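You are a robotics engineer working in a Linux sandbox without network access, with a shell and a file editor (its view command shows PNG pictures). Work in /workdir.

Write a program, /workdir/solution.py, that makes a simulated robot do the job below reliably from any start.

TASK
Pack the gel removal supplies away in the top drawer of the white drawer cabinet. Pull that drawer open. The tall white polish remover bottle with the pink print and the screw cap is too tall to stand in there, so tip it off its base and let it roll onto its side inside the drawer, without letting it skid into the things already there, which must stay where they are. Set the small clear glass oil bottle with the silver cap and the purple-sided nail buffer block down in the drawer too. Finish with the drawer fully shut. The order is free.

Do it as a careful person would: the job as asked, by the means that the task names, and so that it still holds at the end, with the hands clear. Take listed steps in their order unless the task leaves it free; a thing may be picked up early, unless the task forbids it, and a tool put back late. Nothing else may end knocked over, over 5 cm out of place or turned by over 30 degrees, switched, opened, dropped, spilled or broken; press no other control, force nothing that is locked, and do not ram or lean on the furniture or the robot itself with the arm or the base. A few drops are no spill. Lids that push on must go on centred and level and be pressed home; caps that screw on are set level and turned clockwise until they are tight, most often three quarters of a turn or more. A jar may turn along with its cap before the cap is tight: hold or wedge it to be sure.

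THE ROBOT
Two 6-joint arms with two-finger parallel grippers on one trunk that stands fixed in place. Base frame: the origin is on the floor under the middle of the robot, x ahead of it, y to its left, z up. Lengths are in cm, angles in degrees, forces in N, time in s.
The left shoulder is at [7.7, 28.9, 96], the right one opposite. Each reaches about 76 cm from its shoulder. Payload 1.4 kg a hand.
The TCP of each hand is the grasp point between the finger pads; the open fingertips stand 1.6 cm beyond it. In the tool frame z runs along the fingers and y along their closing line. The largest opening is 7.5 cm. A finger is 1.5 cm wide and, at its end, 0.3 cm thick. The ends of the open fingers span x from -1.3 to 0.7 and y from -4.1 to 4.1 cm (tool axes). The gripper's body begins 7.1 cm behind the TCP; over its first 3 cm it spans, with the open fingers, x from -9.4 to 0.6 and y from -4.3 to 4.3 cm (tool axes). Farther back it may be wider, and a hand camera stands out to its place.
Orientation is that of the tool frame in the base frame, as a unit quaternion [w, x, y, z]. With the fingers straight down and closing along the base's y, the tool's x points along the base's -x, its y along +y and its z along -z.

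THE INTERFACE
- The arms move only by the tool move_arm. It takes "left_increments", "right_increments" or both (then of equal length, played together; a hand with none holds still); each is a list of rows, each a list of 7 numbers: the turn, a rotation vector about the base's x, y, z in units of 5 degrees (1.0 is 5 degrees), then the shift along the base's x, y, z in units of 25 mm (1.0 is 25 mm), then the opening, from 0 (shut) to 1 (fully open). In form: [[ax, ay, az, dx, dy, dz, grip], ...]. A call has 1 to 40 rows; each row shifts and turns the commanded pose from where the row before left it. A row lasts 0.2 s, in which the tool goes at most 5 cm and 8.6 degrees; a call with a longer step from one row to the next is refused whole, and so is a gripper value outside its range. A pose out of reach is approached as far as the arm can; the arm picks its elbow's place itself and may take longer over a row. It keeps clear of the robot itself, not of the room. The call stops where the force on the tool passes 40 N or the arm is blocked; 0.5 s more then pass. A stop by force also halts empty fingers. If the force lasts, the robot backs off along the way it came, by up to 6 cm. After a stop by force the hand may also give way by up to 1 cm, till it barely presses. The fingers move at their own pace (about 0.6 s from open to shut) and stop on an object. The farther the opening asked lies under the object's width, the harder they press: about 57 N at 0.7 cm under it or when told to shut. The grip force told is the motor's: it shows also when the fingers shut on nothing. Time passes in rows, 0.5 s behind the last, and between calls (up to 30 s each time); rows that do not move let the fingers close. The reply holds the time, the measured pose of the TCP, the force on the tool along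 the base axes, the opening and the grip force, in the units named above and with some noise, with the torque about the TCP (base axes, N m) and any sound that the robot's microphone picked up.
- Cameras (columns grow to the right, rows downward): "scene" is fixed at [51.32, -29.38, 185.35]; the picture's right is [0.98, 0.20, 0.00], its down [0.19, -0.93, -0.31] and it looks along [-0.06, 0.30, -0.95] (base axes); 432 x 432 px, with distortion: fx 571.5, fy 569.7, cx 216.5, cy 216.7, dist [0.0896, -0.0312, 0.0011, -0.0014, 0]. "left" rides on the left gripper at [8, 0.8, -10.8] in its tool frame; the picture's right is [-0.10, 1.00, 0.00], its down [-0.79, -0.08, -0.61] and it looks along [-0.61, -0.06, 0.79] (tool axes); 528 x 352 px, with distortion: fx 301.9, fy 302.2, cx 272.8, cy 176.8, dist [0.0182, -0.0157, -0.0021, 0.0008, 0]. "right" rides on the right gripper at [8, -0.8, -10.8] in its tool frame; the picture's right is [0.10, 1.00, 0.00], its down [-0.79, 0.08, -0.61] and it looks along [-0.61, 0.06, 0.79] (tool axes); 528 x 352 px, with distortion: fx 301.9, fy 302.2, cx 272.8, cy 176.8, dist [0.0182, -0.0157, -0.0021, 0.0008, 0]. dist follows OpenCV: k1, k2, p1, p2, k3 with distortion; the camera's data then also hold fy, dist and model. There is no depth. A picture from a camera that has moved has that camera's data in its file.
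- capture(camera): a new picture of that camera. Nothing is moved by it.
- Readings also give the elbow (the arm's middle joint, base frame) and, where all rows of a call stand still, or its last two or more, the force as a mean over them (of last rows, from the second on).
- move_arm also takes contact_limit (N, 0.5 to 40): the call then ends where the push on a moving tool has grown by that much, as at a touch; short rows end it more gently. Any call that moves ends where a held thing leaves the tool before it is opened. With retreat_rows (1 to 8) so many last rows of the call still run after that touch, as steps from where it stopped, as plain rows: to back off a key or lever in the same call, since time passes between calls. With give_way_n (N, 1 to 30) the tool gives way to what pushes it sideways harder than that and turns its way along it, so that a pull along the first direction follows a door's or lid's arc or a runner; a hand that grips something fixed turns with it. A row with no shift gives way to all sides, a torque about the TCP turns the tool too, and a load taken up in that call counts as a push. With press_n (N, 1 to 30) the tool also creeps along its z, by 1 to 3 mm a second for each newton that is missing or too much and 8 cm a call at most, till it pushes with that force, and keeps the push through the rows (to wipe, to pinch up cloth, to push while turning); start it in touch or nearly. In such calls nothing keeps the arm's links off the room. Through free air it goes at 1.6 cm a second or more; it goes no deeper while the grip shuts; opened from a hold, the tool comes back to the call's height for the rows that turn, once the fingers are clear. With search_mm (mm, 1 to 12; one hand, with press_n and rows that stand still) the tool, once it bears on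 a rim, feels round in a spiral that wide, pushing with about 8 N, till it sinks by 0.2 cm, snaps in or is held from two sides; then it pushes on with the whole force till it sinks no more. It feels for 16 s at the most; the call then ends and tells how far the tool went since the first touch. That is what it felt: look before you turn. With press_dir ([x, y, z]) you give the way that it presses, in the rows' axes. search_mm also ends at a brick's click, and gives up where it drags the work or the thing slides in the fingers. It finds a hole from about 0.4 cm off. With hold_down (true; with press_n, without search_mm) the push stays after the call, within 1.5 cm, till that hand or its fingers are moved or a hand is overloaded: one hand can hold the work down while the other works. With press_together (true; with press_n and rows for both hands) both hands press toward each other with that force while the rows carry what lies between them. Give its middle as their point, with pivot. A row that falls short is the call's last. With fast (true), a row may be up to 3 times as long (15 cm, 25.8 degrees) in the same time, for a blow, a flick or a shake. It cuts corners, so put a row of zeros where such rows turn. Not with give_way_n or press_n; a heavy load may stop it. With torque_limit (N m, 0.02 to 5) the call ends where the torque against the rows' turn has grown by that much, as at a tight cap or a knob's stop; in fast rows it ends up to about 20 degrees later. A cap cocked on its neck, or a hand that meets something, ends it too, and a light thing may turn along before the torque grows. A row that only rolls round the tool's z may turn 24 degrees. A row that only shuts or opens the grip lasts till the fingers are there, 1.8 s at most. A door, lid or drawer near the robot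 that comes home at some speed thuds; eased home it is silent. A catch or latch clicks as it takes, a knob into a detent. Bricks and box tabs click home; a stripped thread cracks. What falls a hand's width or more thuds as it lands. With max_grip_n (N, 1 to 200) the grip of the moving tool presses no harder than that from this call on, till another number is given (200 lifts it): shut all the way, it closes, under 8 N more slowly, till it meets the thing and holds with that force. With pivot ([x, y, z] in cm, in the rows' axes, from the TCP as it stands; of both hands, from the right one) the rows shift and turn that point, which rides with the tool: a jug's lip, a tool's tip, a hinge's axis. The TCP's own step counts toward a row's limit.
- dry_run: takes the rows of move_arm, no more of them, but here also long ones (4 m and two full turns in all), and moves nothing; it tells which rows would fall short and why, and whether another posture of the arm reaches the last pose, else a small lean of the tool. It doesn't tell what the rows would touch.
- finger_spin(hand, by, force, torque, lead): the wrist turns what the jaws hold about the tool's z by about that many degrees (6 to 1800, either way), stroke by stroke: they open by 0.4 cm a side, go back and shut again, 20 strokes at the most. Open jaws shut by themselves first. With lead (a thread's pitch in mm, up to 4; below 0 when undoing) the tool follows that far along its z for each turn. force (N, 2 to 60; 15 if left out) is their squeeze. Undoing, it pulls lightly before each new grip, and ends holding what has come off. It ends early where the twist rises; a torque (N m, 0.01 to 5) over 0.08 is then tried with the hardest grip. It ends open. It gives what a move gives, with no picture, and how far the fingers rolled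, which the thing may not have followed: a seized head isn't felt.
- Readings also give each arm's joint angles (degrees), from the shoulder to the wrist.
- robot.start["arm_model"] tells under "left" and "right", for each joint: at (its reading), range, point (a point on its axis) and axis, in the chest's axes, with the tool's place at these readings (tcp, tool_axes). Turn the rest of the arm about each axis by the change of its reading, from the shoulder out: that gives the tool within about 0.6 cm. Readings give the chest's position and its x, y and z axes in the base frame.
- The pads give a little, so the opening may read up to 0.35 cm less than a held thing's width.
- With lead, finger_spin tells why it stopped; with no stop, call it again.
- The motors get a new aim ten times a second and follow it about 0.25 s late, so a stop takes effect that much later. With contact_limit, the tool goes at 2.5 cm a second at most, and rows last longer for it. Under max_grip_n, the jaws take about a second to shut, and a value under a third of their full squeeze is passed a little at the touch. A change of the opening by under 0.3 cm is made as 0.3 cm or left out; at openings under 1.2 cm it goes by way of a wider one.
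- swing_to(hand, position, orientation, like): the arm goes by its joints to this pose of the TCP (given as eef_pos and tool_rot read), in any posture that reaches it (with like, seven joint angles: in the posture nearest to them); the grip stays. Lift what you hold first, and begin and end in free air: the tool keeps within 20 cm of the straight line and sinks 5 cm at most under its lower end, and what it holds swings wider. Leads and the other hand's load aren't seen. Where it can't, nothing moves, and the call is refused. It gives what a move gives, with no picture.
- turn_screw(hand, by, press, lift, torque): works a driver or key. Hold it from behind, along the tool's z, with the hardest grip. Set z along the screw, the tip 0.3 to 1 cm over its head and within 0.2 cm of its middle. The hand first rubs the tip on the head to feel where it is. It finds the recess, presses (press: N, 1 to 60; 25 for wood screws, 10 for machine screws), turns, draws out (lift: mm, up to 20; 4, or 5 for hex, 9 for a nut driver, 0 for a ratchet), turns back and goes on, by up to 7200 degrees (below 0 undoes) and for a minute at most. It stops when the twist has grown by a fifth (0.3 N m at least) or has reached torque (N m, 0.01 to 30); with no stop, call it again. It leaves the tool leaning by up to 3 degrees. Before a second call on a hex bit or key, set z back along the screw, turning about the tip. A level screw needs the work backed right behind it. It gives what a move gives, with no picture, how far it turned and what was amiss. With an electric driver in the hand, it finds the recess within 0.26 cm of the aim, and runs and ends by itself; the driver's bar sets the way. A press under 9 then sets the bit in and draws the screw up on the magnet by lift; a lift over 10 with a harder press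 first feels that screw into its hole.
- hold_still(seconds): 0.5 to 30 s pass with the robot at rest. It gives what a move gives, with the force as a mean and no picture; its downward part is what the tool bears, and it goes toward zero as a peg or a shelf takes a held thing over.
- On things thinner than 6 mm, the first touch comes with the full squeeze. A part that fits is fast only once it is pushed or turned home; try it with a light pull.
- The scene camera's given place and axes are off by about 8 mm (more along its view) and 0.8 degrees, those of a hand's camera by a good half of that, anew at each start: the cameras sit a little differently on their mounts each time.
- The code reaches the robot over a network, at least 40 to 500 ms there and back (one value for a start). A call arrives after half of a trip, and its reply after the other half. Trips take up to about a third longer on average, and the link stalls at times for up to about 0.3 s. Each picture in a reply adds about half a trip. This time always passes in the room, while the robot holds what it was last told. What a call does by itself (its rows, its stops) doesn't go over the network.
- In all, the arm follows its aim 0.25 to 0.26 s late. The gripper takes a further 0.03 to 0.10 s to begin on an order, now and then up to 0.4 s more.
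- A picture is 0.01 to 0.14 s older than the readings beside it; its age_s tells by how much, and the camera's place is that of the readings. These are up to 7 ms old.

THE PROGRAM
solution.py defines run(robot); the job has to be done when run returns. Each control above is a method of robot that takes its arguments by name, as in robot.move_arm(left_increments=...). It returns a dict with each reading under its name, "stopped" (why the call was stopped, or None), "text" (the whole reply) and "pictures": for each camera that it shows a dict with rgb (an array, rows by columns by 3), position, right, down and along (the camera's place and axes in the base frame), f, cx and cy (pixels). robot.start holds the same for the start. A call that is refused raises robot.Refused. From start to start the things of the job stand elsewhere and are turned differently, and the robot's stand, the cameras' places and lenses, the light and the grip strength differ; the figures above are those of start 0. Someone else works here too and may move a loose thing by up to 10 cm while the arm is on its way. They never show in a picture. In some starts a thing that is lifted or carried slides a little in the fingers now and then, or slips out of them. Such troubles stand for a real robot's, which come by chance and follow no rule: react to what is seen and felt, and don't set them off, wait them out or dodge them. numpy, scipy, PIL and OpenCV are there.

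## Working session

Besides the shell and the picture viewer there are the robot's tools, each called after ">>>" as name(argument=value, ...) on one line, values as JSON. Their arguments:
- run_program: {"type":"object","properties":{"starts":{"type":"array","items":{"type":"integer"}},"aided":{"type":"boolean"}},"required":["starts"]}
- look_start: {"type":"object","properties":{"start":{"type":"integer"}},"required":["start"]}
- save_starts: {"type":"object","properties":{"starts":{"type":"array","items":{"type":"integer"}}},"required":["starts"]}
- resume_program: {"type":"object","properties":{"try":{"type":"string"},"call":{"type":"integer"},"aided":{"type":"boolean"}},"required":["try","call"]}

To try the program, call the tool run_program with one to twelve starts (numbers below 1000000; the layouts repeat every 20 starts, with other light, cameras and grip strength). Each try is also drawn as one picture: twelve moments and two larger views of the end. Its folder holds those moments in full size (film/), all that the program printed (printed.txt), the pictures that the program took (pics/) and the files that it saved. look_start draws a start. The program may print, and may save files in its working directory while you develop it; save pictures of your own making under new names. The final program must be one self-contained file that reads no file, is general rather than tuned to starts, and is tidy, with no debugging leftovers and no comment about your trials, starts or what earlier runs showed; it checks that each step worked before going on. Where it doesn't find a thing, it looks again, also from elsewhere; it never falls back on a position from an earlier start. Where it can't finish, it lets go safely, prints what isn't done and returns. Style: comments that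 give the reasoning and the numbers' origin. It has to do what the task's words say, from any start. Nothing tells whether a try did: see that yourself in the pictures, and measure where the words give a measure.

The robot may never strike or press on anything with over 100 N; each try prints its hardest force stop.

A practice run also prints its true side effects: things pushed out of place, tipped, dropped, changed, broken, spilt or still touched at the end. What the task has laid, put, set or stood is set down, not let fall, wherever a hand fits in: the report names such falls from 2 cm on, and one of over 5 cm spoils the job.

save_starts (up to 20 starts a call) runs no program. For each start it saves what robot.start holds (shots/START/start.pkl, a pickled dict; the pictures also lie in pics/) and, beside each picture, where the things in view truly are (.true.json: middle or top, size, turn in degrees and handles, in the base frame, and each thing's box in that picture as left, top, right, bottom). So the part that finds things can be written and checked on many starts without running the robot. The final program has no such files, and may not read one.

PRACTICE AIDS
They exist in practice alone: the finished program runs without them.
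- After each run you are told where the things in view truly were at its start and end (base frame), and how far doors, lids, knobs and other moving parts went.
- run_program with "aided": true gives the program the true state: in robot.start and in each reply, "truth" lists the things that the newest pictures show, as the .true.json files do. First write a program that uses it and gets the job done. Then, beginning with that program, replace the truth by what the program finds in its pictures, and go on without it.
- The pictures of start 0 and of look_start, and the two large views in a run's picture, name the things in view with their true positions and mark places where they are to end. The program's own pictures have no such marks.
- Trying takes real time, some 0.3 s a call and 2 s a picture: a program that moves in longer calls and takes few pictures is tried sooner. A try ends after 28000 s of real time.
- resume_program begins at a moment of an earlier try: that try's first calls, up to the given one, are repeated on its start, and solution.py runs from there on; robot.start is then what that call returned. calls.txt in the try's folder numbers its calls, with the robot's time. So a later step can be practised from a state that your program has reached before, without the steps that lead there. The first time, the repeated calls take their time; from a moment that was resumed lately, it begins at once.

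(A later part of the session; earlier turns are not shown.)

>>> run_program(starts=[73,74,76,77,78,79,80,83,85,91,95,96], aided=true)

```text
start 73: the program ran to its end; ended at 363 s after 138 calls; force stops 0; side effects: none; picture: runs/036_start73/film.png
truly, at the start (base frame, cm): top drawer middle [83.5, -8.0, 58.9], slid to 0.0 (shut 0.0, open 41.5); polish remover bottle middle [51.1, 23.0, 82.6], turned 132.0 degrees; cuticle oil bottle middle [51.1, 33.0, 78.6], turned -90.0 degrees; nail buffer middle [38.7, 27.4, 76.6], turned -63.0 degrees; lid middle [51.1, 23.0, 88.7], turned 132.0 degrees; oil brush cap middle [51.1, 33.0, 80.2], turned -90.0 degrees
truly, at the end (base frame, cm): top drawer middle [83.5, -8.0, 58.9], slid to 0.01 (shut 0.0, open 41.5); nail buffer middle [91.3, -14.1, 57.2], turned 89.0 degrees; lint-free wipe middle [66.9, 36.1, 76.1], its own corners [[64.2, 39.9, 76.1], [63.6, 33.9, 76.2], [69.5, 32.4, 76.1], [70.1, 38.4, 76.2]], 100% lying open
truly, parts that move: top drawer slides from 0 (shut) to 415 (open) mm: 0 at the start, 0 to 358.3 on the way, 0.1 at the end; second drawer slides from 0 (shut) to 415 (open) mm: 0 at the start, 0 to 0 on the way, 0 at the end; third drawer slides from 0 (shut) to 415 (open) mm: 0 at the start, 0 to 0 on the way, 0 at the end; fourth drawer slides from 0 (shut) to 415 (open) mm: 0 at the start, 0 to 0 on the way, 0 at the end; sanding bit turns from 0 (shut) to 360 (open) degrees: 0 at the start, 0 to 0 on the way, 0 at the end
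nail buffer: it has been moved
All three things are in the drawer, and it is shut.

start 74: the program ran to its end; ended at 349 s after 126 calls; force stops 0; side effects: none; picture: runs/036_start74/film.png
truly, at the start (base frame, cm): top drawer middle [83.5, -8.0, 58.9], slid to 0.0 (shut 0.0, open 41.5); polish remover bottle middle [56.4, 31.3, 82.6], turned 12.0 degrees; cuticle oil bottle middle [48.0, 45.8, 78.6], turned -90.0 degrees; nail buffer middle [40.7, 32.2, 76.6], turned 155.0 degrees; lid middle [56.4, 31.3, 88.7], turned 12.0 degrees; oil brush cap middle [48.0, 45.8, 80.2], turned -90.0 degrees; lint-free wipe middle [66.9, 36.1, 76.1], its own corners [[64.3, 39.9, 76.1], [63.6, 33.9, 76.2], [69.5, 32.4, 76.1], [70.1, 38.4, 76.2]], 100% lying open; desk towel middle [69.9, 24.1, 76.3], its own corners [[64.6, 29.6, 76.1], [64.4, 29.1, 76.3], [64.6, 29.0, 76.5], [65.0, 29.4, 76.6]], 28% lying open
truly, at the end (base frame, cm): top drawer middle [83.4, -8.0, 58.9], slid to 0.04 (shut 0.0, open 41.5); nail buffer middle [89.6, -14.5, 57.2], turned -88.0 degrees; lint-free wipe middle [66.9, 36.1, 76.1], its own corners [[64.3, 39.9, 76.1], [63.6, 33.9, 76.2], [69.5, 32.4, 76.1], [70.1, 38.4, 76.2]], 100% lying open; lint-free wipe middle [68.5, 44.8, 76.1], its own corners [[64.7, 47.4, 76.1], [66.2, 41.5, 76.1], [72.2, 42.1, 76.1], [70.8, 48.0, 76.1]], 100% lying open
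truly, parts that move: top drawer slides from 0 (shut) to 415 (open) mm: 0 at the start, 0 to 355.2 on the way, 0.4 at the end; second drawer slides from 0 (shut) to 415 (open) mm: 0 at the start, 0 to 0 on the way, 0 at the end; third drawer slides from 0 (shut) to 415 (open) mm: 0 at the start, 0 to 0 on the way, 0 at the end; fourth drawer slides from 0 (shut) to 415 (open) mm: 0 at the start, 0 to 0 on the way, 0 at the end; sanding bit turns from 0 (shut) to 360 (open) degrees: 0 at the start, 0 to 0 on the way, 0 at the end
All three things are in the drawer, and it is shut.

start 76: the program ran to its end; ended at 279 s after 109 calls; force stops 0; side effects: none; picture: runs/036_start76/film.png
truly, at the start (base frame, cm): top drawer middle [83.5, -8.0, 58.9], slid to 0.0 (shut 0.0, open 41.5); polish remover bottle middle [52.9, 22.1, 82.6], turned -143.0 degrees; cuticle oil bottle middle [48.0, 35.6, 78.6], turned -90.0 degrees; nail buffer middle [44.4, 27.8, 76.6], turned 87.0 degrees; lid middle [52.9, 22.1, 88.7], turned -143.0 degrees; oil brush cap middle [48.0, 35.6, 80.2], turned -90.0 degrees; desk towel middle [69.9, 24.1, 76.3], its own corners [[64.6, 29.6, 76.1], [64.4, 29.1, 76.3], [64.6, 29.0, 76.5], [65.0, 29.4, 76.6]], 28% lying open; lint-free wipe middle [66.9, 36.1, 76.1], its own corners [[64.3, 39.9, 76.1], [63.6, 33.9, 76.2], [69.5, 32.4, 76.1], [70.1, 38.4, 76.2]], 100% lying open
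truly, at the end (base frame, cm): top drawer middle [83.4, -8.0, 58.9], slid to 0.03 (shut 0.0, open 41.5); cuticle oil bottle middle [92.9, -8.2, 59.1], turned -134.0 degrees; lint-free wipe middle [66.9, 36.1, 76.1], its own corners [[64.3, 39.9, 76.1], [63.6, 33.9, 76.2], [69.5, 32.4, 76.1], [70.1, 38.4, 76.2]], 100% lying open; lint-free wipe middle [68.5, 44.8, 76.1], its own corners [[64.7, 47.4, 76.1], [66.2, 41.5, 76.1], [72.2, 42.1, 76.1], [70.8, 48.0, 76.1]], 100% lying open
truly, parts that move: top drawer slides from 0 (shut) to 415 (open) mm: 0 at the start, 0 to 361.8 on the way, 0.3 at the end; second drawer slides from 0 (shut) to 415 (open) mm: 0 at the start, 0 to 0 on the way, 0 at the end; third drawer slides from 0 (shut) to 415 (open) mm: 0 at the start, 0 to 0 on the way, 0 at the end; fourth drawer slides from 0 (shut) to 415 (open) mm: 0 at the start, 0 to 0 on the way, 0 at the end; sanding bit turns from 0 (shut) to 360 (open) degrees: 0 at the start, 0 to 0 on the way, 0 at the end
All three things are in the drawer, and it is shut.

start 77: the program ran to its end; ended at 388 s after 145 calls; force stops 0; side effects: none; picture: runs/036_start77/film.png
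truly, at the start (base frame, cm): top drawer middle [83.5, -18.0, 58.9], slid to 0.0 (shut 0.0, open 41.5); polish remover bottle middle [46.6, 27.9, 82.6], turned -12.0 degrees; cuticle oil bottle middle [48.0, 33.9, 78.6], turned -90.0 degrees; nail buffer middle [54.3, 20.5, 76.6], turned -165.0 degrees; lid middle [46.6, 27.9, 88.7], turned -12.0 degrees; oil brush cap middle [48.0, 33.9, 80.2], turned -90.0 degrees
truly, at the end (base frame, cm): top drawer middle [83.5, -18.0, 58.9], slid to 0.0 (shut 0.0, open 41.5); cuticle oil bottle middle [95.0, -22.1, 59.1], turned 91.0 degrees; lint-free wipe middle [68.5, 34.8, 76.1], its own corners [[64.7, 37.4, 76.1], [66.2, 31.5, 76.1], [72.2, 32.1, 76.1], [70.8, 38.0, 76.1]], 100% lying open; lint-free wipe middle [66.9, 26.1, 76.1], its own corners [[64.2, 29.9, 76.1], [63.6, 23.9, 76.2], [69.5, 22.4, 76.1], [70.1, 28.4, 76.2]], 100% lying open; swatch stick middle [70.5, 50.3, 76.5], turned 86.0 degrees
truly, parts that move: top drawer slides from 0 (shut) to 415 (open) mm: 0 at the start, 0 to 362.4 on the way, 0 at the end; second drawer slides from 0 (shut) to 415 (open) mm: 0 at the start, 0 to 0 on the way, 0 at the end; third drawer slides from 0 (shut) to 415 (open) mm: 0 at the start, 0 to 0 on the way, 0 at the end; fourth drawer slides from 0 (shut) to 415 (open) mm: 0 at the start, 0 to 0 on the way, 0 at the end; sanding bit turns from 0 (shut) to 360 (open) degrees: 0 at the start, 0 to 0 on the way, 0 at the end
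All three things are in the drawer, and it is shut.

start 78: the program ran to its end; ended at 511 s after 192 calls; force stops 0; side effects: none; picture: runs/036_start78/film.png
truly, at the start (base frame, cm): top drawer middle [83.5, -18.0, 58.9], slid to 0.0 (shut 0.0, open 41.5); polish remover bottle middle [59.5, 38.7, 82.6], turned 180.0 degrees; cuticle oil bottle middle [48.0, 41.3, 78.6], turned -90.0 degrees; nail buffer middle [50.7, 29.2, 76.6], turned 106.0 degrees; oil brush cap middle [48.0, 41.3, 80.2], turned -90.0 degrees; lid middle [59.5, 38.7, 88.7], turned 180.0 degrees
truly, at the end (base frame, cm): top drawer middle [83.5, -18.0, 58.9], slid to 0.0 (shut 0.0, open 41.5); polish remover bottle middle [44.8, -2.5, 2.4], turned 77.0 degrees; cuticle oil bottle middle [86.8, -16.7, 59.1], turned 120.0 degrees; lint-free wipe middle [68.5, 34.8, 76.1], its own corners [[64.7, 37.4, 76.1], [66.2, 31.5, 76.1], [72.2, 32.1, 76.1], [70.8, 38.0, 76.1]], 100% lying open; lint-free wipe middle [66.9, 26.1, 76.1], its own corners [[64.2, 29.9, 76.1], [63.6, 23.9, 76.2], [69.5, 22.4, 76.1], [70.1, 28.4, 76.2]], 100% lying open; swatch stick middle [70.5, 50.3, 76.5], turned 86.0 degrees
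truly, parts that move: top drawer slides from 0 (shut) to 415 (open) mm: 0 at the start, 0 to 360.4 on the way, 0 at the end; second drawer slides from 0 (shut) to 415 (open) mm: 0 at the start, 0 to 0 on the way, 0 at the end; third drawer slides from 0 (shut) to 415 (open) mm: 0 at the start, 0 to 0 on the way, 0 at the end; sanding bit turns from 0 (shut) to 360 (open) degrees: 0 at the start, 0 to 0 on the way, 0 at the end; fourth drawer slides from 0 (shut) to 415 (open) mm: 0 at the start, 0 to 0 on the way, 0 at the end
polish remover bottle: the left arm was stopped: stopped in row 22 (left hand): the held thing left the tool; the comman
The polish remover bottle isn't to be found.
Not done: the polish remover bottle isn't packed as it should be.

start 79: the program ran to its end; ended at 384 s after 136 calls; force stops 0; side effects: none; picture: runs/036_start79/film.png
truly, at the start (base frame, cm): top drawer middle [83.5, -18.0, 58.9], slid to 0.0 (shut 0.0, open 41.5); polish remover bottle middle [54.5, 21.0, 82.6], turned -110.0 degrees; cuticle oil bottle middle [44.0, 23.0, 78.6], turned -90.0 degrees; nail buffer middle [42.2, 14.7, 76.6], turned 74.0 degrees; oil brush cap middle [44.0, 23.0, 80.2], turned -90.0 degrees; lid middle [54.5, 21.0, 88.7], turned -110.0 degrees
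truly, at the end (base frame, cm): top drawer middle [83.4, -18.0, 58.9], slid to 0.02 (shut 0.0, open 41.5); polish remover bottle middle [94.6, -10.8, 58.9], turned -85.0 degrees; cuticle oil bottle middle [98.5, -20.7, 59.1], turned 92.0 degrees; lint-free wipe middle [68.5, 34.8, 76.1], its own corners [[64.7, 37.4, 76.1], [66.2, 31.5, 76.1], [72.2, 32.1, 76.1], [70.8, 38.0, 76.1]], 100% lying open; lint-free wipe middle [66.9, 26.1, 76.1], its own corners [[64.2, 29.9, 76.1], [63.6, 23.9, 76.2], [69.5, 22.4, 76.1], [70.1, 28.4, 76.2]], 100% lying open; swatch stick middle [70.5, 50.3, 76.5], turned 86.0 degrees
truly, parts that move: top drawer slides from 0 (shut) to 415 (open) mm: 0 at the start, 0 to 366.9 on the way, 0.2 at the end; second drawer slides from 0 (shut) to 415 (open) mm: 0 at the start, 0 to 0 on the way, 0 at the end; third drawer slides from 0 (shut) to 415 (open) mm: 0 at the start, 0 to 0 on the way, 0 at the end; fourth drawer slides from 0 (shut) to 415 (open) mm: 0 at the start, 0 to 0 on the way, 0 at the end; sanding bit turns from 0 (shut) to 360 (open) degrees: 0 at the start, 0 to 0 on the way, 0 at the end
nail buffer: it has been moved
oil bottle: it has been moved
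oil bottle: it has been moved
All three things are in the drawer, and it is shut.

start 80: the program ran to its end; ended at 359 s after 125 calls; force stops 0; side effects: none; picture: runs/036_start80/film.png
truly, at the start (base frame, cm): top drawer middle [83.5, -18.0, 58.9], slid to 0.0 (shut 0.0, open 41.5); polish remover bottle middle [56.3, 26.4, 82.6], turned 173.0 degrees; cuticle oil bottle middle [48.0, 26.7, 78.6], turned -90.0 degrees; nail buffer middle [43.4, 18.3, 76.6], turned -159.0 degrees; oil brush cap middle [48.0, 26.7, 80.2], turned -90.0 degrees; lid middle [56.3, 26.4, 88.7], turned 173.0 degrees; desk towel middle [69.9, 14.1, 76.3], its own corners [[64.6, 19.6, 76.1], [64.4, 19.1, 76.3], [64.6, 19.0, 76.5], [65.0, 19.4, 76.6]], 28% lying open; lint-free wipe middle [66.9, 26.1, 76.1], its own corners [[64.2, 29.9, 76.1], [63.6, 23.9, 76.2], [69.5, 22.4, 76.1], [70.1, 28.4, 76.2]], 100% lying open
truly, at the end (base frame, cm): top drawer middle [83.4, -18.0, 58.9], slid to 0.03 (shut 0.0, open 41.5); cuticle oil bottle middle [89.1, -22.2, 59.1], turned 45.0 degrees; lint-free wipe middle [68.5, 34.8, 76.1], its own corners [[64.7, 37.4, 76.1], [66.2, 31.5, 76.1], [72.2, 32.1, 76.1], [70.8, 38.0, 76.1]], 100% lying open; lint-free wipe middle [66.9, 26.1, 76.1], its own corners [[64.2, 29.9, 76.1], [63.6, 23.9, 76.2], [69.5, 22.4, 76.1], [70.1, 28.4, 76.2]], 100% lying open; swatch stick middle [70.5, 50.3, 76.5], turned 86.0 degrees
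truly, parts that move: top drawer slides from 0 (shut) to 415 (open) mm: 0 at the start, 0 to 363.3 on the way, 0.3 at the end; second drawer slides from 0 (shut) to 415 (open) mm: 0 at the start, 0 to 0 on the way, 0 at the end; third drawer slides from 0 (shut) to 415 (open) mm: 0 at the start, 0 to 0 on the way, 0 at the end; sanding bit turns from 0 (shut) to 360 (open) degrees: 0 at the start, 0 to 0 on the way, 0 at the end; fourth drawer slides from 0 (shut) to 415 (open) mm: 0 at the start, 0 to 0 on the way, 0 at the end
nail buffer: it has been moved
All three things are in the drawer, and it is shut.

start 83: the program ran to its end; ended at 769 s after 250 calls; force stops 0; side effects: none; picture: runs/036_start83/film.png
truly, at the start (base frame, cm): top drawer middle [78.5, -8.0, 58.9], slid to 0.0 (shut 0.0, open 41.5); polish remover bottle middle [49.9, 44.3, 82.6], turned -180.0 degrees; cuticle oil bottle middle [43.0, 44.6, 78.6], turned -90.0 degrees; nail buffer middle [43.4, 23.7, 76.6], turned 135.0 degrees; lid middle [49.9, 44.3, 88.7], turned -180.0 degrees; oil brush cap middle [43.0, 44.6, 80.2], turned -90.0 degrees; desk towel middle [64.9, 24.1, 76.3], its own corners [[59.6, 29.6, 76.1], [59.4, 29.1, 76.3], [59.6, 29.0, 76.5], [60.0, 29.5, 76.6]], 28% lying open; lint-free wipe middle [61.9, 36.1, 76.1], its own corners [[59.2, 39.9, 76.1], [58.6, 33.9, 76.2], [64.5, 32.4, 76.1], [65.1, 38.4, 76.2]], 100% lying open; lint-free wipe middle [63.5, 44.8, 76.1], its own corners [[59.7, 47.4, 76.1], [61.1, 41.5, 76.1], [67.2, 42.2, 76.1], [65.8, 48.0, 76.1]], 100% lying open; sanding bit middle [71.3, 32.5, 77.6], turned to 0.0 degrees (shut 0.0, open 360.0)
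truly, at the end (base frame, cm): top drawer middle [78.5, -8.0, 58.9], slid to 0.0 (shut 0.0, open 41.5); polish remover bottle middle [86.9, -2.9, 58.9], turned -97.0 degrees; cuticle oil bottle middle [82.7, -10.8, 59.1], turned -149.0 degrees; nail buffer middle [37.3, 21.7, 76.6], turned 92.0 degrees; lint-free wipe middle [61.9, 36.1, 76.1], its own corners [[59.2, 39.9, 76.1], [58.6, 33.9, 76.2], [64.5, 32.4, 76.1], [65.1, 38.4, 76.2]], 100% lying open; lint-free wipe middle [63.5, 44.8, 76.1], its own corners [[59.7, 47.4, 76.1], [61.1, 41.5, 76.1], [67.2, 42.2, 76.1], [65.8, 48.0, 76.1]], 100% lying open; desk towel middle [64.9, 24.1, 76.3], its own corners [[59.6, 29.6, 76.1], [59.4, 29.1, 76.3], [59.6, 29.0, 76.5], [60.0, 29.5, 76.6]], 28% lying open; sanding bit middle [71.3, 32.5, 77.6], turned to 0.0 degrees (shut 0.0, open 360.0)
truly, parts that move: top drawer slides from 0 (shut) to 415 (open) mm: 0 at the start, 0 to 310.7 on the way, 0 at the end; sanding bit turns from 0 (shut) to 360 (open) degrees: 0 at the start, 0 to 0 on the way, 0 at the end; second drawer slides from 0 (shut) to 415 (open) mm: 0 at the start, 0 to 0 on the way, 0 at the end; third drawer slides from 0 (shut) to 415 (open) mm: 0 at the start, 0 to 0 on the way, 0 at the end; fourth drawer slides from 0 (shut) to 415 (open) mm: 0 at the start, 0 to 0 on the way, 0 at the end
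polish remover bottle: it slipped out of the fingers
nail buffer: it isn't where it was
nail buffer: it has been moved
nail buffer: it has been moved
nail buffer: it has been moved
nail buffer: it has been moved
nail buffer: it has been moved
oil bottle: it has been moved
Not done: the nail buffer isn't packed as it should be.

start 85: the program ran to its end; ended at 293 s after 111 calls; force stops 0; side effects: none; picture: runs/036_start85/film.png
truly, at the start (base frame, cm): top drawer middle [83.5, -8.0, 58.9], slid to 0.0 (shut 0.0, open 41.5); polish remover bottle middle [46.4, 21.1, 82.6], turned -38.0 degrees; cuticle oil bottle middle [54.3, 33.0, 78.6], turned -90.0 degrees; nail buffer middle [46.5, 31.5, 76.6], turned -93.0 degrees; lid middle [46.4, 21.1, 88.7], turned -38.0 degrees; oil brush cap middle [54.3, 33.0, 80.2], turned -90.0 degrees
truly, at the end (base frame, cm): top drawer middle [83.5, -8.0, 58.9], slid to 0.0 (shut 0.0, open 41.5); polish remover bottle middle [94.2, -0.8, 58.9], turned 91.0 degrees; cuticle oil bottle middle [90.0, -9.9, 59.1], turned -148.0 degrees; nail buffer middle [83.2, 1.2, 57.2], turned -87.0 degrees; lint-free wipe middle [66.9, 36.1, 76.1], its own corners [[64.3, 39.9, 76.1], [63.6, 33.9, 76.2], [69.5, 32.4, 76.1], [70.1, 38.4, 76.2]], 100% lying open; lint-free wipe middle [68.5, 44.8, 76.1], its own corners [[64.7, 47.4, 76.1], [66.2, 41.5, 76.1], [72.2, 42.1, 76.1], [70.8, 48.0, 76.1]], 100% lying open
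truly, parts that move: top drawer slides from 0 (shut) to 415 (open) mm: 0 at the start, 0 to 368.6 on the way, 0 at the end; second drawer slides from 0 (shut) to 415 (open) mm: 0 at the start, 0 to 0 on the way, 0 at the end; third drawer slides from 0 (shut) to 415 (open) mm: 0 at the start, 0 to 0 on the way, 0 at the end; fourth drawer slides from 0 (shut) to 415 (open) mm: 0 at the start, 0 to 0 on the way, 0 at the end; sanding bit turns from 0 (shut) to 360 (open) degrees: 0 at the start, 0 to 0 on the way, 0 at the end
All three things are in the drawer, and it is shut.

start 91: the program ran to its end; ended at 433 s after 159 calls; force stops 0; side effects: none; picture: runs/036_start91/film.png
truly, at the start (base frame, cm): top drawer middle [88.5, -28.0, 58.9], slid to 0.0 (shut 0.0, open 41.5); polish remover bottle middle [56.7, 19.3, 82.6], turned -99.0 degrees; cuticle oil bottle middle [53.0, 31.3, 78.6], turned -90.0 degrees; nail buffer middle [45.0, 17.7, 76.6], turned 174.0 degrees; lid middle [56.7, 19.3, 88.7], turned -99.0 degrees; oil brush cap middle [53.0, 31.3, 80.2], turned -90.0 degrees
truly, at the end (base frame, cm): top drawer middle [88.5, -28.0, 58.9], slid to 0.0 (shut 0.0, open 41.5); cuticle oil bottle middle [93.0, -25.6, 59.1], turned -102.0 degrees
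truly, parts that move: top drawer slides from 0 (shut) to 415 (open) mm: 0 at the start, 0 to 365.5 on the way, 0 at the end; second drawer slides from 0 (shut) to 415 (open) mm: 0 at the start, 0 to 0 on the way, 0 at the end; third drawer slides from 0 (shut) to 415 (open) mm: 0 at the start, 0 to 0 on the way, 0 at the end; fourth drawer slides from 0 (shut) to 415 (open) mm: 0 at the start, 0 to 0 on the way, 0 at the end; sanding bit turns from 0 (shut) to 360 (open) degrees: 0 at the start, 0 to 0 on the way, 0 at the end
polish remover bottle: it has been moved
nail buffer: it isn't where it was
All three things are in the drawer, and it is shut.

start 95: the program ran to its end; ended at 309 s after 123 calls; force stops 0; side effects: none; picture: runs/036_start95/film.png
truly, at the start (base frame, cm): top drawer middle [68.2, 42.8, 58.9], slid to 0.0 (shut 0.0, open 41.5); polish remover bottle middle [37.5, 64.0, 78.4], turned -92.0 degrees; cuticle oil bottle middle [4.1, 56.7, 78.6], turned -45.0 degrees; nail buffer middle [11.7, 53.1, 76.6], turned 94.0 degrees; desk towel middle [36.3, 55.5, 76.3], its own corners [[28.6, 56.3, 76.1], [28.8, 55.7, 76.3], [29.0, 55.9, 76.5], [29.0, 56.6, 76.6]], 27% lying open; lint-free wipe middle [25.3, 62.2, 76.1], its own corners [[20.8, 63.0, 76.1], [24.5, 58.3, 76.2], [29.7, 61.4, 76.1], [26.0, 66.1, 76.2]], 100% lying open; sanding bit middle [33.9, 67.2, 77.6], turned to -23.6 degrees (shut 0.0, open 360.0); lid middle [43.6, 63.8, 78.4], turned -92.0 degrees; oil brush cap middle [4.1, 56.7, 80.2], turned -45.0 degrees; lint-free wipe middle [20.3, 69.5, 76.1], its own corners [[15.8, 68.7, 76.1], [20.9, 65.5, 76.1], [24.8, 70.2, 76.1], [19.6, 73.4, 76.1]], 100% lying open; nail drill handpiece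 middle [39.8, 71.9, 77.6], turned -51.0 degrees; handpiece rest middle [39.9, 71.9, 76.9], turned -49.0 degrees
truly, at the end (base frame, cm): top drawer middle [68.2, 42.8, 58.9], slid to 0.0 (shut 0.0, open 41.5); desk towel middle [36.3, 55.5, 76.3], its own corners [[28.6, 56.3, 76.1], [28.8, 55.8, 76.3], [29.0, 55.9, 76.5], [29.0, 56.7, 76.6]], 27% lying open; lint-free wipe middle [25.3, 62.2, 76.1], its own corners [[20.8, 63.0, 76.1], [24.5, 58.3, 76.2], [29.7, 61.4, 76.1], [26.0, 66.1, 76.2]], 100% lying open; sanding bit middle [33.9, 67.2, 77.6], turned to -23.8 degrees (shut 0.0, open 360.0); handpiece rest middle [39.9, 71.9, 76.9], turned -49.0 degrees; nail drill handpiece middle [39.8, 71.9, 77.6], turned -51.0 degrees; lint-free wipe middle [20.3, 69.5, 76.1], its own corners [[15.8, 68.7, 76.1], [20.9, 65.5, 76.1], [24.8, 70.2, 76.1], [19.6, 73.4, 76.1]], 100% lying open
truly, parts that move: top drawer slides from 0 (shut) to 415 (open) mm: 0 at the start, 0 to 352.3 on the way, 0 at the end; sanding bit turns from 0 (shut) to 360 (open) degrees: -23.6 at the start, -23.8 to -23.6 on the way, -23.8 at the end; second drawer slides from 0 (shut) to 415 (open) mm: 0 at the start, 0 to 0 on the way, 0 at the end; third drawer slides from 0 (shut) to 415 (open) mm: 0 at the start, 0 to 0 on the way, 0 at the end; fourth drawer slides from 0 (shut) to 415 (open) mm: 0 at the start, 0 to 0 on the way, 0 at the end
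All three things are in the drawer, and it is shut.

start 96: the program ran to its end; ended at 356 s after 132 calls; force stops 0; side effects: none; picture: runs/036_start96/film.png
truly, at the start (base frame, cm): top drawer middle [83.5, -8.0, 58.9], slid to 0.0 (shut 0.0, open 41.5); polish remover bottle middle [52.9, 22.1, 82.6], turned -143.0 degrees; cuticle oil bottle middle [48.0, 35.6, 78.6], turned -90.0 degrees; nail buffer middle [44.4, 27.8, 76.6], turned 87.0 degrees; lid middle [52.9, 22.1, 88.7], turned -143.0 degrees; oil brush cap middle [48.0, 35.6, 80.2], turned -90.0 degrees; lint-free wipe middle [66.9, 36.1, 76.1], its own corners [[64.2, 39.9, 76.1], [63.6, 33.9, 76.2], [69.5, 32.4, 76.1], [70.1, 38.4, 76.2]], 100% lying open; desk towel middle [69.9, 24.1, 76.3], its own corners [[64.6, 29.6, 76.1], [64.4, 29.1, 76.3], [64.6, 29.0, 76.5], [65.0, 29.5, 76.6]], 28% lying open
truly, at the end (base frame, cm): top drawer middle [83.5, -8.0, 58.9], slid to 0.0 (shut 0.0, open 41.5); nail buffer middle [95.2, -13.5, 57.2], turned -106.0 degrees; lint-free wipe middle [66.9, 36.1, 76.1], its own corners [[64.2, 39.9, 76.1], [63.6, 33.9, 76.2], [69.5, 32.4, 76.1], [70.1, 38.4, 76.2]], 100% lying open; lint-free wipe middle [68.5, 44.8, 76.1], its own corners [[64.7, 47.4, 76.1], [66.1, 41.5, 76.1], [72.2, 42.2, 76.1], [70.8, 48.0, 76.1]], 100% lying open
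truly, parts that move: top drawer slides from 0 (shut) to 415 (open) mm: 0 at the start, 0 to 360.1 on the way, 0 at the end; second drawer slides from 0 (shut) to 415 (open) mm: 0 at the start, 0 to 0 on the way, 0 at the end; third drawer slides from 0 (shut) to 415 (open) mm: 0 at the start, 0 to 0 on the way, 0 at the end; fourth drawer slides from 0 (shut) to 415 (open) mm: 0 at the start, 0 to 0 on the way, 0 at the end; sanding bit turns from 0 (shut) to 360 (open) degrees: 0 at the start, 0 to 0 on the way, 0 at the end
All three things are in the drawer, and it is shut.
```

```bash
cd /workdir; cut -c1-200 runs/036_start78/log.txt | sed 's/{.*//' | awk '$1>=85 && $1<=150' | head -50; grep -n "left the tool" runs/036_start78/log.txt | cut -c1-700; grep -n -B6 -A2 "left the tool" runs/036_start78/calls.txt | cut -c1-250
```

```text
86 look 6 right at [-28.07 -12.55  88.62] z [ 0.  0. -1.]
86   seen 0.65 [-0.37 -0.22 -0.77] [-0.37 -0.17 -0.01] pull 36.0 true handle [-35.64  -0.19  60.7 ] 36.0
86   contents [(array([-18.84,  -6.62]), array([4.15, 3.65])), (array([-22.35,   4.8 ]), array([10.72,  4.61])), (array([-23.72,  -6.62]), array([4.15, 3.4 ]))]
86 == done opening cpu 6 pull 36.0 
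86 plan polish remover bottle cost 0.6 ('left', array([ 0.41, -0.41, -0.82]), np.float64(4.8), 'lean', 0.0, 'z', 63)
86 planned in 0.2
86 == polish remover bottle
94 look 7 left at [-7.72 59.49 91.49] z [ 0.4  -0.4  -0.82]
94    nai 0.67 ok [-12.95  46.54  76.21] h 1.3 yaw 104 sight 0.92 err [ 0.15 -0.54 -0.39] tilt 0
94    pol 0.53 ok [-3.79 55.91 82.52] h 13.6 yaw 10 sight 0.90 err [ 0.54 -0.71 -0.23] tilt 0
98 look 8 left at [-5.38 57.51 87.16] z [ 0.41 -0.41 -0.82]
98    nai 0.69 ok [-12.99  46.56  76.2 ] h 1.3 yaw 105 sight 1.00 err [ 0.11 -0.52 -0.4 ] tilt 0
98    pol 0.51 ok [-3.36 55.21 82.23] h 13.6 yaw 8 sight 0.95 err [ 0.96 -1.41 -0.52] tilt 0
109 fingers left (0, 20.0) -> 4.19 at [-2.91 55.3  83.88] slack [0.05 0.02 0.12]
117   SEND left stopped in row 22 (left hand): the held thing left the tool; the commanded pose is now the measured one ['heard: thud', 'stopped in row 22 (left hand): the held thing left the tool; th
117 PRINT polish remover bottle: the left arm was stopped: stopped in row 22 (left hand): the held thing left the tool; the commanded pose is now the measured one
121 == FAILED polish remover bottle cpu 5 pull 36.0 
121 planned in 0.0
121 == looking
124 look 9 left at [-26.79  23.04 101.82] z [ 0.5  -0.12 -0.86]
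124    nai 0.55 ok [-12.08  47.11  76.28] h 1.3 yaw 105 sight 1.00 err [ 1.02  0.02 -0.32] tilt 0
129 look 10 left at [-33.17  37.98 105.62] z [ 0.3  -0.16 -0.94]
129    oil 0.24 no [-16.76  59.55  78.74] h 3.5 yaw 124 sight 0.64 err [-0.92  0.38 -0.86] tilt 0
129    nai 0.56 ok [-12.52  46.67  76.04] h 1.3 yaw 105 sight 1.00 err [ 0.58 -0.42 -0.56] tilt 0
134 look 11 left at [-34.75  50.83 104.33] z [ 0.34  0.09 -0.94]
134    oil 0.44 ok [-15.63  58.89  79.42] h 7.2 yaw -3 sight 1.00 err [ 0.21 -0.29 -0.18] tilt 0
134    nai 0.58 ok [-13.2   46.81  76.46] h 1.3 yaw 104 sight 1.00 err [-0.1  -0.28 -0.14] tilt 0
141 look 12 right at [-25.33  -2.17  92.34] z [-0.1   0.15 -0.98]
141   seen 0.61 [-0.06  0.05 -0.17] [-0.16  0.26  0.51] pull 36.0 true handle [-35.64  -0.19  60.7 ] 36.0
141   contents [(array([-18.82,  -6.38]), array([4.38, 3.46])), (array([-22.41,   4.12]), array([10.3 ,  4.45])), (array([-23.72,  -6.5 ]), array([4.4, 3.4]))]
148 look 13 left at [-17.54  38.82 100.64] z [ 0.49 -0.13 -0.86]
43:117   SEND left stopped in row 22 (left hand): the held thing left the tool; the commanded pose is now the measured one ['heard: thud', 'stopped in row 22 (left hand): the held thing left the tool; the commanded pose is now the measured one'] at [-2.94 18.48 88.77]
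44:117 PRINT polish remover bottle: the left arm was stopped: stopped in row 22 (left hand): the held thing left the tool; the commanded pose is now the measured one
```

```bash
cd /workdir && cut -c1-170 runs/036_start83/log.txt | sed 's/{.*//' | grep -v "contents\|planned in\|fingers" | awk '$1>=75' | head -150
```

```text
76 look 5 right at [-23.84  -6.58  91.33] z [ 0. -0. -1.]
76   seen 0.55 [ 0.03 -0.97 -0.2 ] [-0.28 -0.29  1.08] pull 31.2 true handle [-30.76  -1.78  60.7 ] 31.07
76 == done opening cpu 6 pull 31.2 
76 plan polish remover bottle cost 3.6 ('left', array([ 0.22, -0.13, -0.97]), np.float64(4.8), 'lean', 0.0, 'z', 63)
76 == polish remover bottle
88 look 6 left at [-11.85  51.59  92.76] z [ 0.23 -0.13 -0.97]
88    nai 0.64 ok [-16.06  29.82  76.12] h 1.3 yaw 133 sight 1.00 err [-0.28 -0.36 -0.48] tilt 0
88    pol 0.69 ok [-9.27 50.41 82.27] h 13.6 yaw 7 sight 1.00 err [ 0.35 -0.48 -0.48] tilt 0
92 look 7 left at [-10.07  51.05  87.49] z [ 0.23 -0.12 -0.97]
92    nai 0.62 ok [-16.04  29.77  76.05] h 1.3 yaw 133 sight 0.87 err [-0.27 -0.4  -0.55] tilt 0
92    pol 0.67 ok [-9.32 50.49 82.36] h 13.6 yaw -0 sight 1.00 err [ 0.31 -0.4  -0.39] tilt 0
104   SEND left stopped in row 7 (left hand): the held thing left the tool; the commanded pose is now the measured one ['stopped in row 7 (left hand): the held thing left
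106   SEND left stopped in row 7 (left hand): the held thing left the tool; the commanded pose is now the measured one ['stopped in row 7 (left hand): the held thing left
106 == FAILED polish remover bottle cpu 5 pull 31.2 
106 == looking
109 look 8 left at [-27.81  47.04 104.21] z [ 0.34  0.09 -0.94]
109    nai 0.54 ok [-16.31  30.27  76.16] h 1.3 yaw 135 sight 0.75 err [-0.52  0.11 -0.44] tilt 0
109    oil 0.48 ok [-16.72  50.99  79.66] h 7.2 yaw -3 sight 1.00 err [-0.19 -0.08  0.06] tilt 0
109    pol 0.62 ok [-9.55 50.98 82.38] h 13.6 yaw -4 sight 1.00 err [ 0.08 -0.11 -0.37] tilt 0
109 == done looking cpu 3 pull 31.2 
109 plan polish remover bottle cost 3.6 ('left', array([ 0.22, -0.13, -0.97]), np.float64(4.8), 'lean', 0.0, 'z', 63)
109 == polish remover bottle
118 look 9 left at [-11.43  52.13  92.62] z [ 0.22 -0.13 -0.97]
118    nai 0.64 ok [-16.06  29.78  76.07] h 1.3 yaw 133 sight 1.00 err [-0.28 -0.39 -0.53] tilt 0
118    pol 0.69 ok [-9.35 50.67 82.33] h 13.6 yaw 5 sight 1.00 err [ 0.27 -0.42 -0.42] tilt 0
122 look 10 left at [-10.3   51.33  87.48] z [ 0.23 -0.13 -0.97]
122    nai 0.62 ok [-16.05  29.75  76.04] h 1.3 yaw 133 sight 0.94 err [-0.27 -0.43 -0.56] tilt 0
122    pol 0.66 ok [-9.36 50.7  82.34] h 13.6 yaw 1 sight 1.00 err [ 0.27 -0.39 -0.41] tilt 0
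146 touched [ 0.05  0.04 -0.24] F [-10.2, 6.9, 4.6]
152 == done polish remover bottle cpu 5 pull 31.2 
152 == polish remover bottle
157 look 11 left at [-17.56   7.54  73.05] z [ 0.38 -0.01 -0.93]
157   PUT pol left meant [-10.12   7.53  63.11] in err [ 0.2  -0.63 -0.24] tilt 0
157    pol 0.63 ok [-10.29   7.84  63.33] h 13.6 yaw 1 sight 1.00 err [ 0.02 -0.32 -0.02] tilt 0
170   SEND left None ['heard: thud'] at [-6.15  7.8  68.91]
175 look 12 left at [-25.35   4.64  90.64] z [-0.12 -0.12 -0.98]
175   seen 0.56 [ 0.06 -1.72 -0.12] [-0.37  0.07  0.06] pull 31.2 true handle [-30.76  -1.78  60.7 ] 31.06
175    nai 0.46 ok [-15.14  32.32  76.33] h 1.3 yaw 140 sight 0.52 err [ 0.68  2.13 -0.27] tilt 0
175    pol 0.65 ok [-2.49  5.12 58.49] h 4.8 yaw -8 sight 1.00 err [ 0.48  1.32 -0.41] tilt 90
175 == done polish remover bottle cpu 4 pull 31.2 
175 plan oil bottle cost 3.2 ('left', array([ 0.64, -0.03, -0.77]), np.float64(3.5), 'lean', 0.0, 'z', 60)
175 plan nail buffer cost 3.7 ('left', array([ 0., -0., -1.]), np.float64(2.7), 'lean', 0, 'z', 77)
175 == nail buffer
190 look 13 left at [-15.88  29.69  86.72] z [ 0. -0. -1.]
190    nai 0.72 ok [-15.52  30.25  76.53] h 1.3 yaw 133 sight 1.00 err [ 0.27  0.07 -0.07] tilt 0
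190    pol 0.49 ok [-3.25  3.2  58.65] h 4.8 yaw -8 sight 0.76 err [-0.31 -0.58 -0.25] tilt 90
194 look 14 left at [-15.76  30.62  81.68] z [-0.  0. -1.]
194    nai 0.73 ok [-15.56  30.15  76.42] h 1.3 yaw 133 sight 1.00 err [ 0.22 -0.04 -0.18] tilt 0
194    pol 0.38 no [-3.18  2.62 58.37] h 4.8 yaw -6 sight 0.59 err [-0.25 -1.16 -0.53] tilt 90
199 touched [ 0.19 -0.01  0.21] F [1.7, -0.9, 4.7]
220 touched [-0.05 -0.06 -0.41] F [-1.8, 1.3, 9.6]
225 == done nail buffer cpu 3 pull 31.2 
225 plan oil bottle cost 3.2 ('left', array([ 0.64, -0.03, -0.77]), np.float64(3.5), 'lean', 0.0, 'z', 60)
225 plan nail buffer cost 1.3 ('right', array([ 0.25,  0.43, -0.87]), np.float64(2.7), 'lean', 0.0, 'z', 57)
225 == nail buffer
237 look 15 right at [-26.22  23.15  85.37] z [ 0.24  0.42 -0.87]
237   PUT nai left meant [-23.56  27.74  76.24] desk err [-0.21 -0.22 -0.36] tilt 0
237    oil 0.38 ok [-15.46  56.6   79.86] h 7.2 yaw -3 sight 1.00 err [1.16 5.52 0.26] tilt 0
237    nai 0.59 ok [-23.6   29.87  77.25] h 1.3 yaw 62 sight 1.00 err [-0.22  1.92  0.65] tilt 0
241 look 16 right at [-24.79  27.37  81.78] z [ 0.23  0.44 -0.87]
241    oil 0.36 ok [-14.73  59.15  79.83] h 7.2 yaw -3 sight 1.00 err [1.93 8.06 0.23] tilt 0
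241    nai 0.42 ok [-14.89  30.98  77.21] h 1.3 yaw 53 sight 0.60 err [0.31 2.19 0.61] tilt 0
241 PRINT nail buffer: it isn't where it was
244 == FAILED nail buffer cpu 3 pull 31.2 
244 == looking
253 look 17 left at [-36.16  19.1   97.99] z [ 0.17  0.03 -0.99]
253    oil 0.34 no [-15.23  51.02  79.42] h 7.2 yaw -7 sight 0.61 err [ 1.31 -0.07 -0.18] tilt 0
253    pol 0.62 ok [-3.15  3.22 58.27] h 4.8 yaw -8 sight 1.00 err [-0.21 -0.56 -0.63] tilt 90
253    nai 0.52 ok [-14.92  28.51  76.48] h 1.3 yaw 52 sight 1.00 err [ 0.24 -0.28 -0.12] tilt 0
253 == done looking cpu 2 pull 31.2 
253 plan oil bottle cost 4.2 ('left', array([ 0.64, -0.03, -0.77]), np.float64(3.5), 'lean', 0.0, 'z', 60)
253 plan nail buffer cost 4.9 ('left', array([ 0.,  0., -1.]), np.float64(2.7), 'lean', 0, 'z', 77)
253 == nail buffer
268 look 18 left at [-15.21  28.12  86.34] z [-0. -0. -1.]
268    nai 0.65 ok [-15.3   28.86  76.32] h 1.3 yaw 54 sight 1.00 err [-0.14  0.07 -0.28] tilt 0
272 look 19 left at [-15.34  28.73  81.19] z [ 0.  0. -1.]
272    nai 0.54 ok [-15.36  28.85  76.34] h 1.3 yaw 53 sight 1.00 err [-0.19  0.07 -0.26] tilt 0
279 touched [ 0.02 -0.03  0.16] F [-1.0, 0.7, 6.2]
300 touched [-0.03  0.   -0.03] F [-2.2, -0.6, 7.4]
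305 == done nail buffer cpu 3 pull 31.2 
305 plan oil bottle cost 4.2 ('left', array([ 0.64, -0.03, -0.77]), np.float64(3.5), 'lean', 0.0, 'z', 60)
305 plan nail buffer cost 2.7 ('right', array([ 0.  ,  0.57, -0.82]), np.float64(2.7), 'lean', 0.0, 'z', 57)
305 == nail buffer
324 look 20 right at [-21.12  22.09  85.18] z [ 0.01  0.57 -0.82]
324   PUT nai left meant [-21.53  27.8   76.62] desk err [ 0.33 -0.47  0.02] tilt 0
324    oil 0.34 no [-17.05  56.95  79.97] h 7.2 yaw 70 sight 1.00 err [-0.42  5.89  0.37] tilt 0
324    nai 0.56 ok [-22.58  30.79  77.05] h 1.3 yaw 93 sight 1.00 err [-0.68  2.52  0.45] tilt 0
328 PRINT nail buffer: it has been moved
330 == FAILED nail buffer cpu 2 pull 31.2 
330 plan oil bottle cost 4.2 ('left', array([ 0.64, -0.03, -0.77]), np.float64(3.5), 'lean', 0.0, 'z', 60)
330 plan nail buffer cost 4.9 ('left', array([-0.,  0., -1.]), np.float64(2.7), 'lean', 0, 'z', 77)
330 == nail buffer
349 look 21 left at [-22.69  30.42  86.49] z [-0.01 -0.01 -1.  ]
349    oil 0.25 no [-17.84  49.27  78.33] h 3.5 yaw -179 sight 0.68 err [-1.34 -1.78 -1.27] tilt 0
349    nai 0.57 ok [-22.29  28.11  76.24] h 1.3 yaw 90 sight 1.00 err [-0.44 -0.16 -0.36] tilt 0
354 look 22 left at [-22.15  27.91  81.41] z [ 0.  0. -1.]
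354    nai 0.58 ok [-22.08  28.31  76.15] h 1.3 yaw 91 sight 1.00 err [-0.23  0.04 -0.45] tilt 0
359 touched [ 0.12 -0.07  0.26] F [0.2, 1.3, 5.8]
380 touched [ 0.1  -0.04 -0.3 ] F [-0.5, -0.4, 5.9]
385 == done nail buffer cpu 3 pull 31.2 
385 plan oil bottle cost 4.2 ('left', array([ 0.64, -0.03, -0.77]), np.float64(3.5), 'lean', 0.0, 'z', 60)
385 plan nail buffer cost 2.6 ('right', array([-0.  ,  0.57, -0.82]), np.float64(2.7), 'lean', 0.0, 'z', 57)
385 == nail buffer
406 look 23 right at [-21.3   21.87  84.95] z [ 0.    0.57 -0.82]
406   PUT nai left meant [-21.4   27.77  76.35] desk err [ 0.26 -0.41 -0.25] tilt 0
406    oil 0.33 no [-16.85  61.91  79.36] h 7.2 yaw 66 sight 1.00 err [-0.13 10.85 -0.24] tilt 0
406    nai 0.57 ok [-22.33  30.27  77.29] h 1.3 yaw 93 sight 1.00 err [-0.64  2.1   0.69] tilt 0
410 PRINT nail buffer: it has been moved
412 == FAILED nail buffer cpu 2 pull 31.2 
412 plan oil bottle cost 4.2 ('left', array([ 0.64, -0.03, -0.77]), np.float64(3.5), 'lean', 0.0, 'z', 60)
412 plan nail buffer cost 4.9 ('left', array([-0.,  0., -1.]), np.float64(2.7), 'lean', 0, 'z', 77)
412 == nail buffer
432 look 24 left at [-22.41  29.81  86.76] z [-0.  0. -1.]
432    oil 0.27 no [-17.78  50.49  77.31] h 3.5 yaw -180 sight 0.74 err [-1.25 -0.56 -2.29] tilt 0
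432    nai 0.55 ok [-22.16  28.    76.44] h 1.3 yaw 91 sight 1.00 err [-0.51 -0.17 -0.16] tilt 0
436 look 25 left at [-22.18  27.8   81.34] z [ 0.01 -0.   -1.  ]
436    nai 0.58 ok [-21.96  28.06  76.17] h 1.3 yaw 90 sight 1.00 err [-0.31 -0.12 -0.43] tilt 0
441 touched [0.04 0.01 0.23] F [0.7, 0.0, 6.7]
463 touched [-0.02  0.03 -0.28] F [-2.3, 0.2, 4.4]
468 == done nail buffer cpu 4 pull 31.2 
468 plan oil bottle cost 4.2 ('left', array([ 0.64, -0.03, -0.77]), np.float64(3.5), 'lean', 0.0, 'z', 60)
468 plan nail buffer cost 2.7 ('right', array([-0.  ,  0.57, -0.82]), np.float64(2.7), 'lean', 0.0, 'z', 57)
468 == nail buffer
489 look 26 right at [-21.56  21.85  85.13] z [ 0.01  0.57 -0.82]
489   PUT nai left meant [-21.51  27.83  76.37] desk err [ 0.34 -0.25 -0.23] tilt 0
489    oil 0.36 ok [-17.13  57.49  79.92] h 7.2 yaw 1 sight 1.00 err [-0.49  6.43  0.32] tilt 0
489    nai 0.58 ok [-22.44  30.03  77.35] h 1.3 yaw 93 sight 1.00 err [-0.56  1.97  0.75] tilt 0
493 PRINT nail buffer: it has been moved
495 == FAILED nail buffer cpu 2 pull 31.2 
495 plan oil bottle cost 4.2 ('left', array([ 0.64, -0.03, -0.77]), np.float64(3.5), 'lean', 0.0, 'z', 60)
495 plan nail buffer cost 4.9 ('left', array([-0.,  0., -1.]), np.float64(2.7), 'lean', 0, 'z', 77)
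495 == nail buffer
516 look 27 left at [-22.55  29.73  86.66] z [-0.01 -0.   -1.  ]
516    oil 0.26 no [-17.78  50.3   77.46] h 3.5 yaw -179 sight 0.71 err [-1.26 -0.75 -2.14] tilt 0
516    nai 0.58 ok [-22.25  27.93  76.3 ] h 1.3 yaw 89 sight 1.00 err [-0.41 -0.14 -0.3 ] tilt 0
521 look 28 left at [-22.23  27.6   81.16] z [ 0.  0. -1.]
521    nai 0.57 ok [-22.1   27.96  76.15] h 1.3 yaw 89 sight 1.00 err [-0.25 -0.11 -0.45] tilt 0
526 touched [-0.05  0.04  0.26] F [-0.2, 0.3, 6.0]
548 touched [ 0.01  0.01 -0.3 ] F [-1.4, 0.4, 6.4]
553 == done nail buffer cpu 4 pull 31.2 
553 plan oil bottle cost 4.2 ('left', array([ 0.64, -0.03, -0.77]), np.float64(3.5), 'lean', 0.0, 'z', 60)
553 plan nail buffer cost 2.7 ('right', array([ 0.  ,  0.57, -0.82]), np.float64(2.7), 'lean', 0.0, 'z', 57)
553 == nail buffer
574 look 29 right at [-21.49  21.92  85.06] z [ 0.    0.57 -0.82]
574   PUT nai left meant [-21.49  27.81  76.35] desk err [ 0.36 -0.27 -0.25] tilt 0
574    oil 0.34 no [-16.98  60.32  79.59] h 7.2 yaw 2 sight 1.00 err [-0.29  9.26 -0.01] tilt 0
574    nai 0.57 ok [-22.5   30.31  77.21] h 1.3 yaw 92 sight 1.00 err [-0.61  2.24  0.61] tilt 0
578 PRINT nail buffer: it has been moved
580 == FAILED nail buffer cpu 2 pull 31.2 
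580 plan oil bottle cost 4.2 ('left', array([ 0.64, -0.03, -0.77]), np.float64(3.5), 'lean', 0.0, 'z', 60)
```

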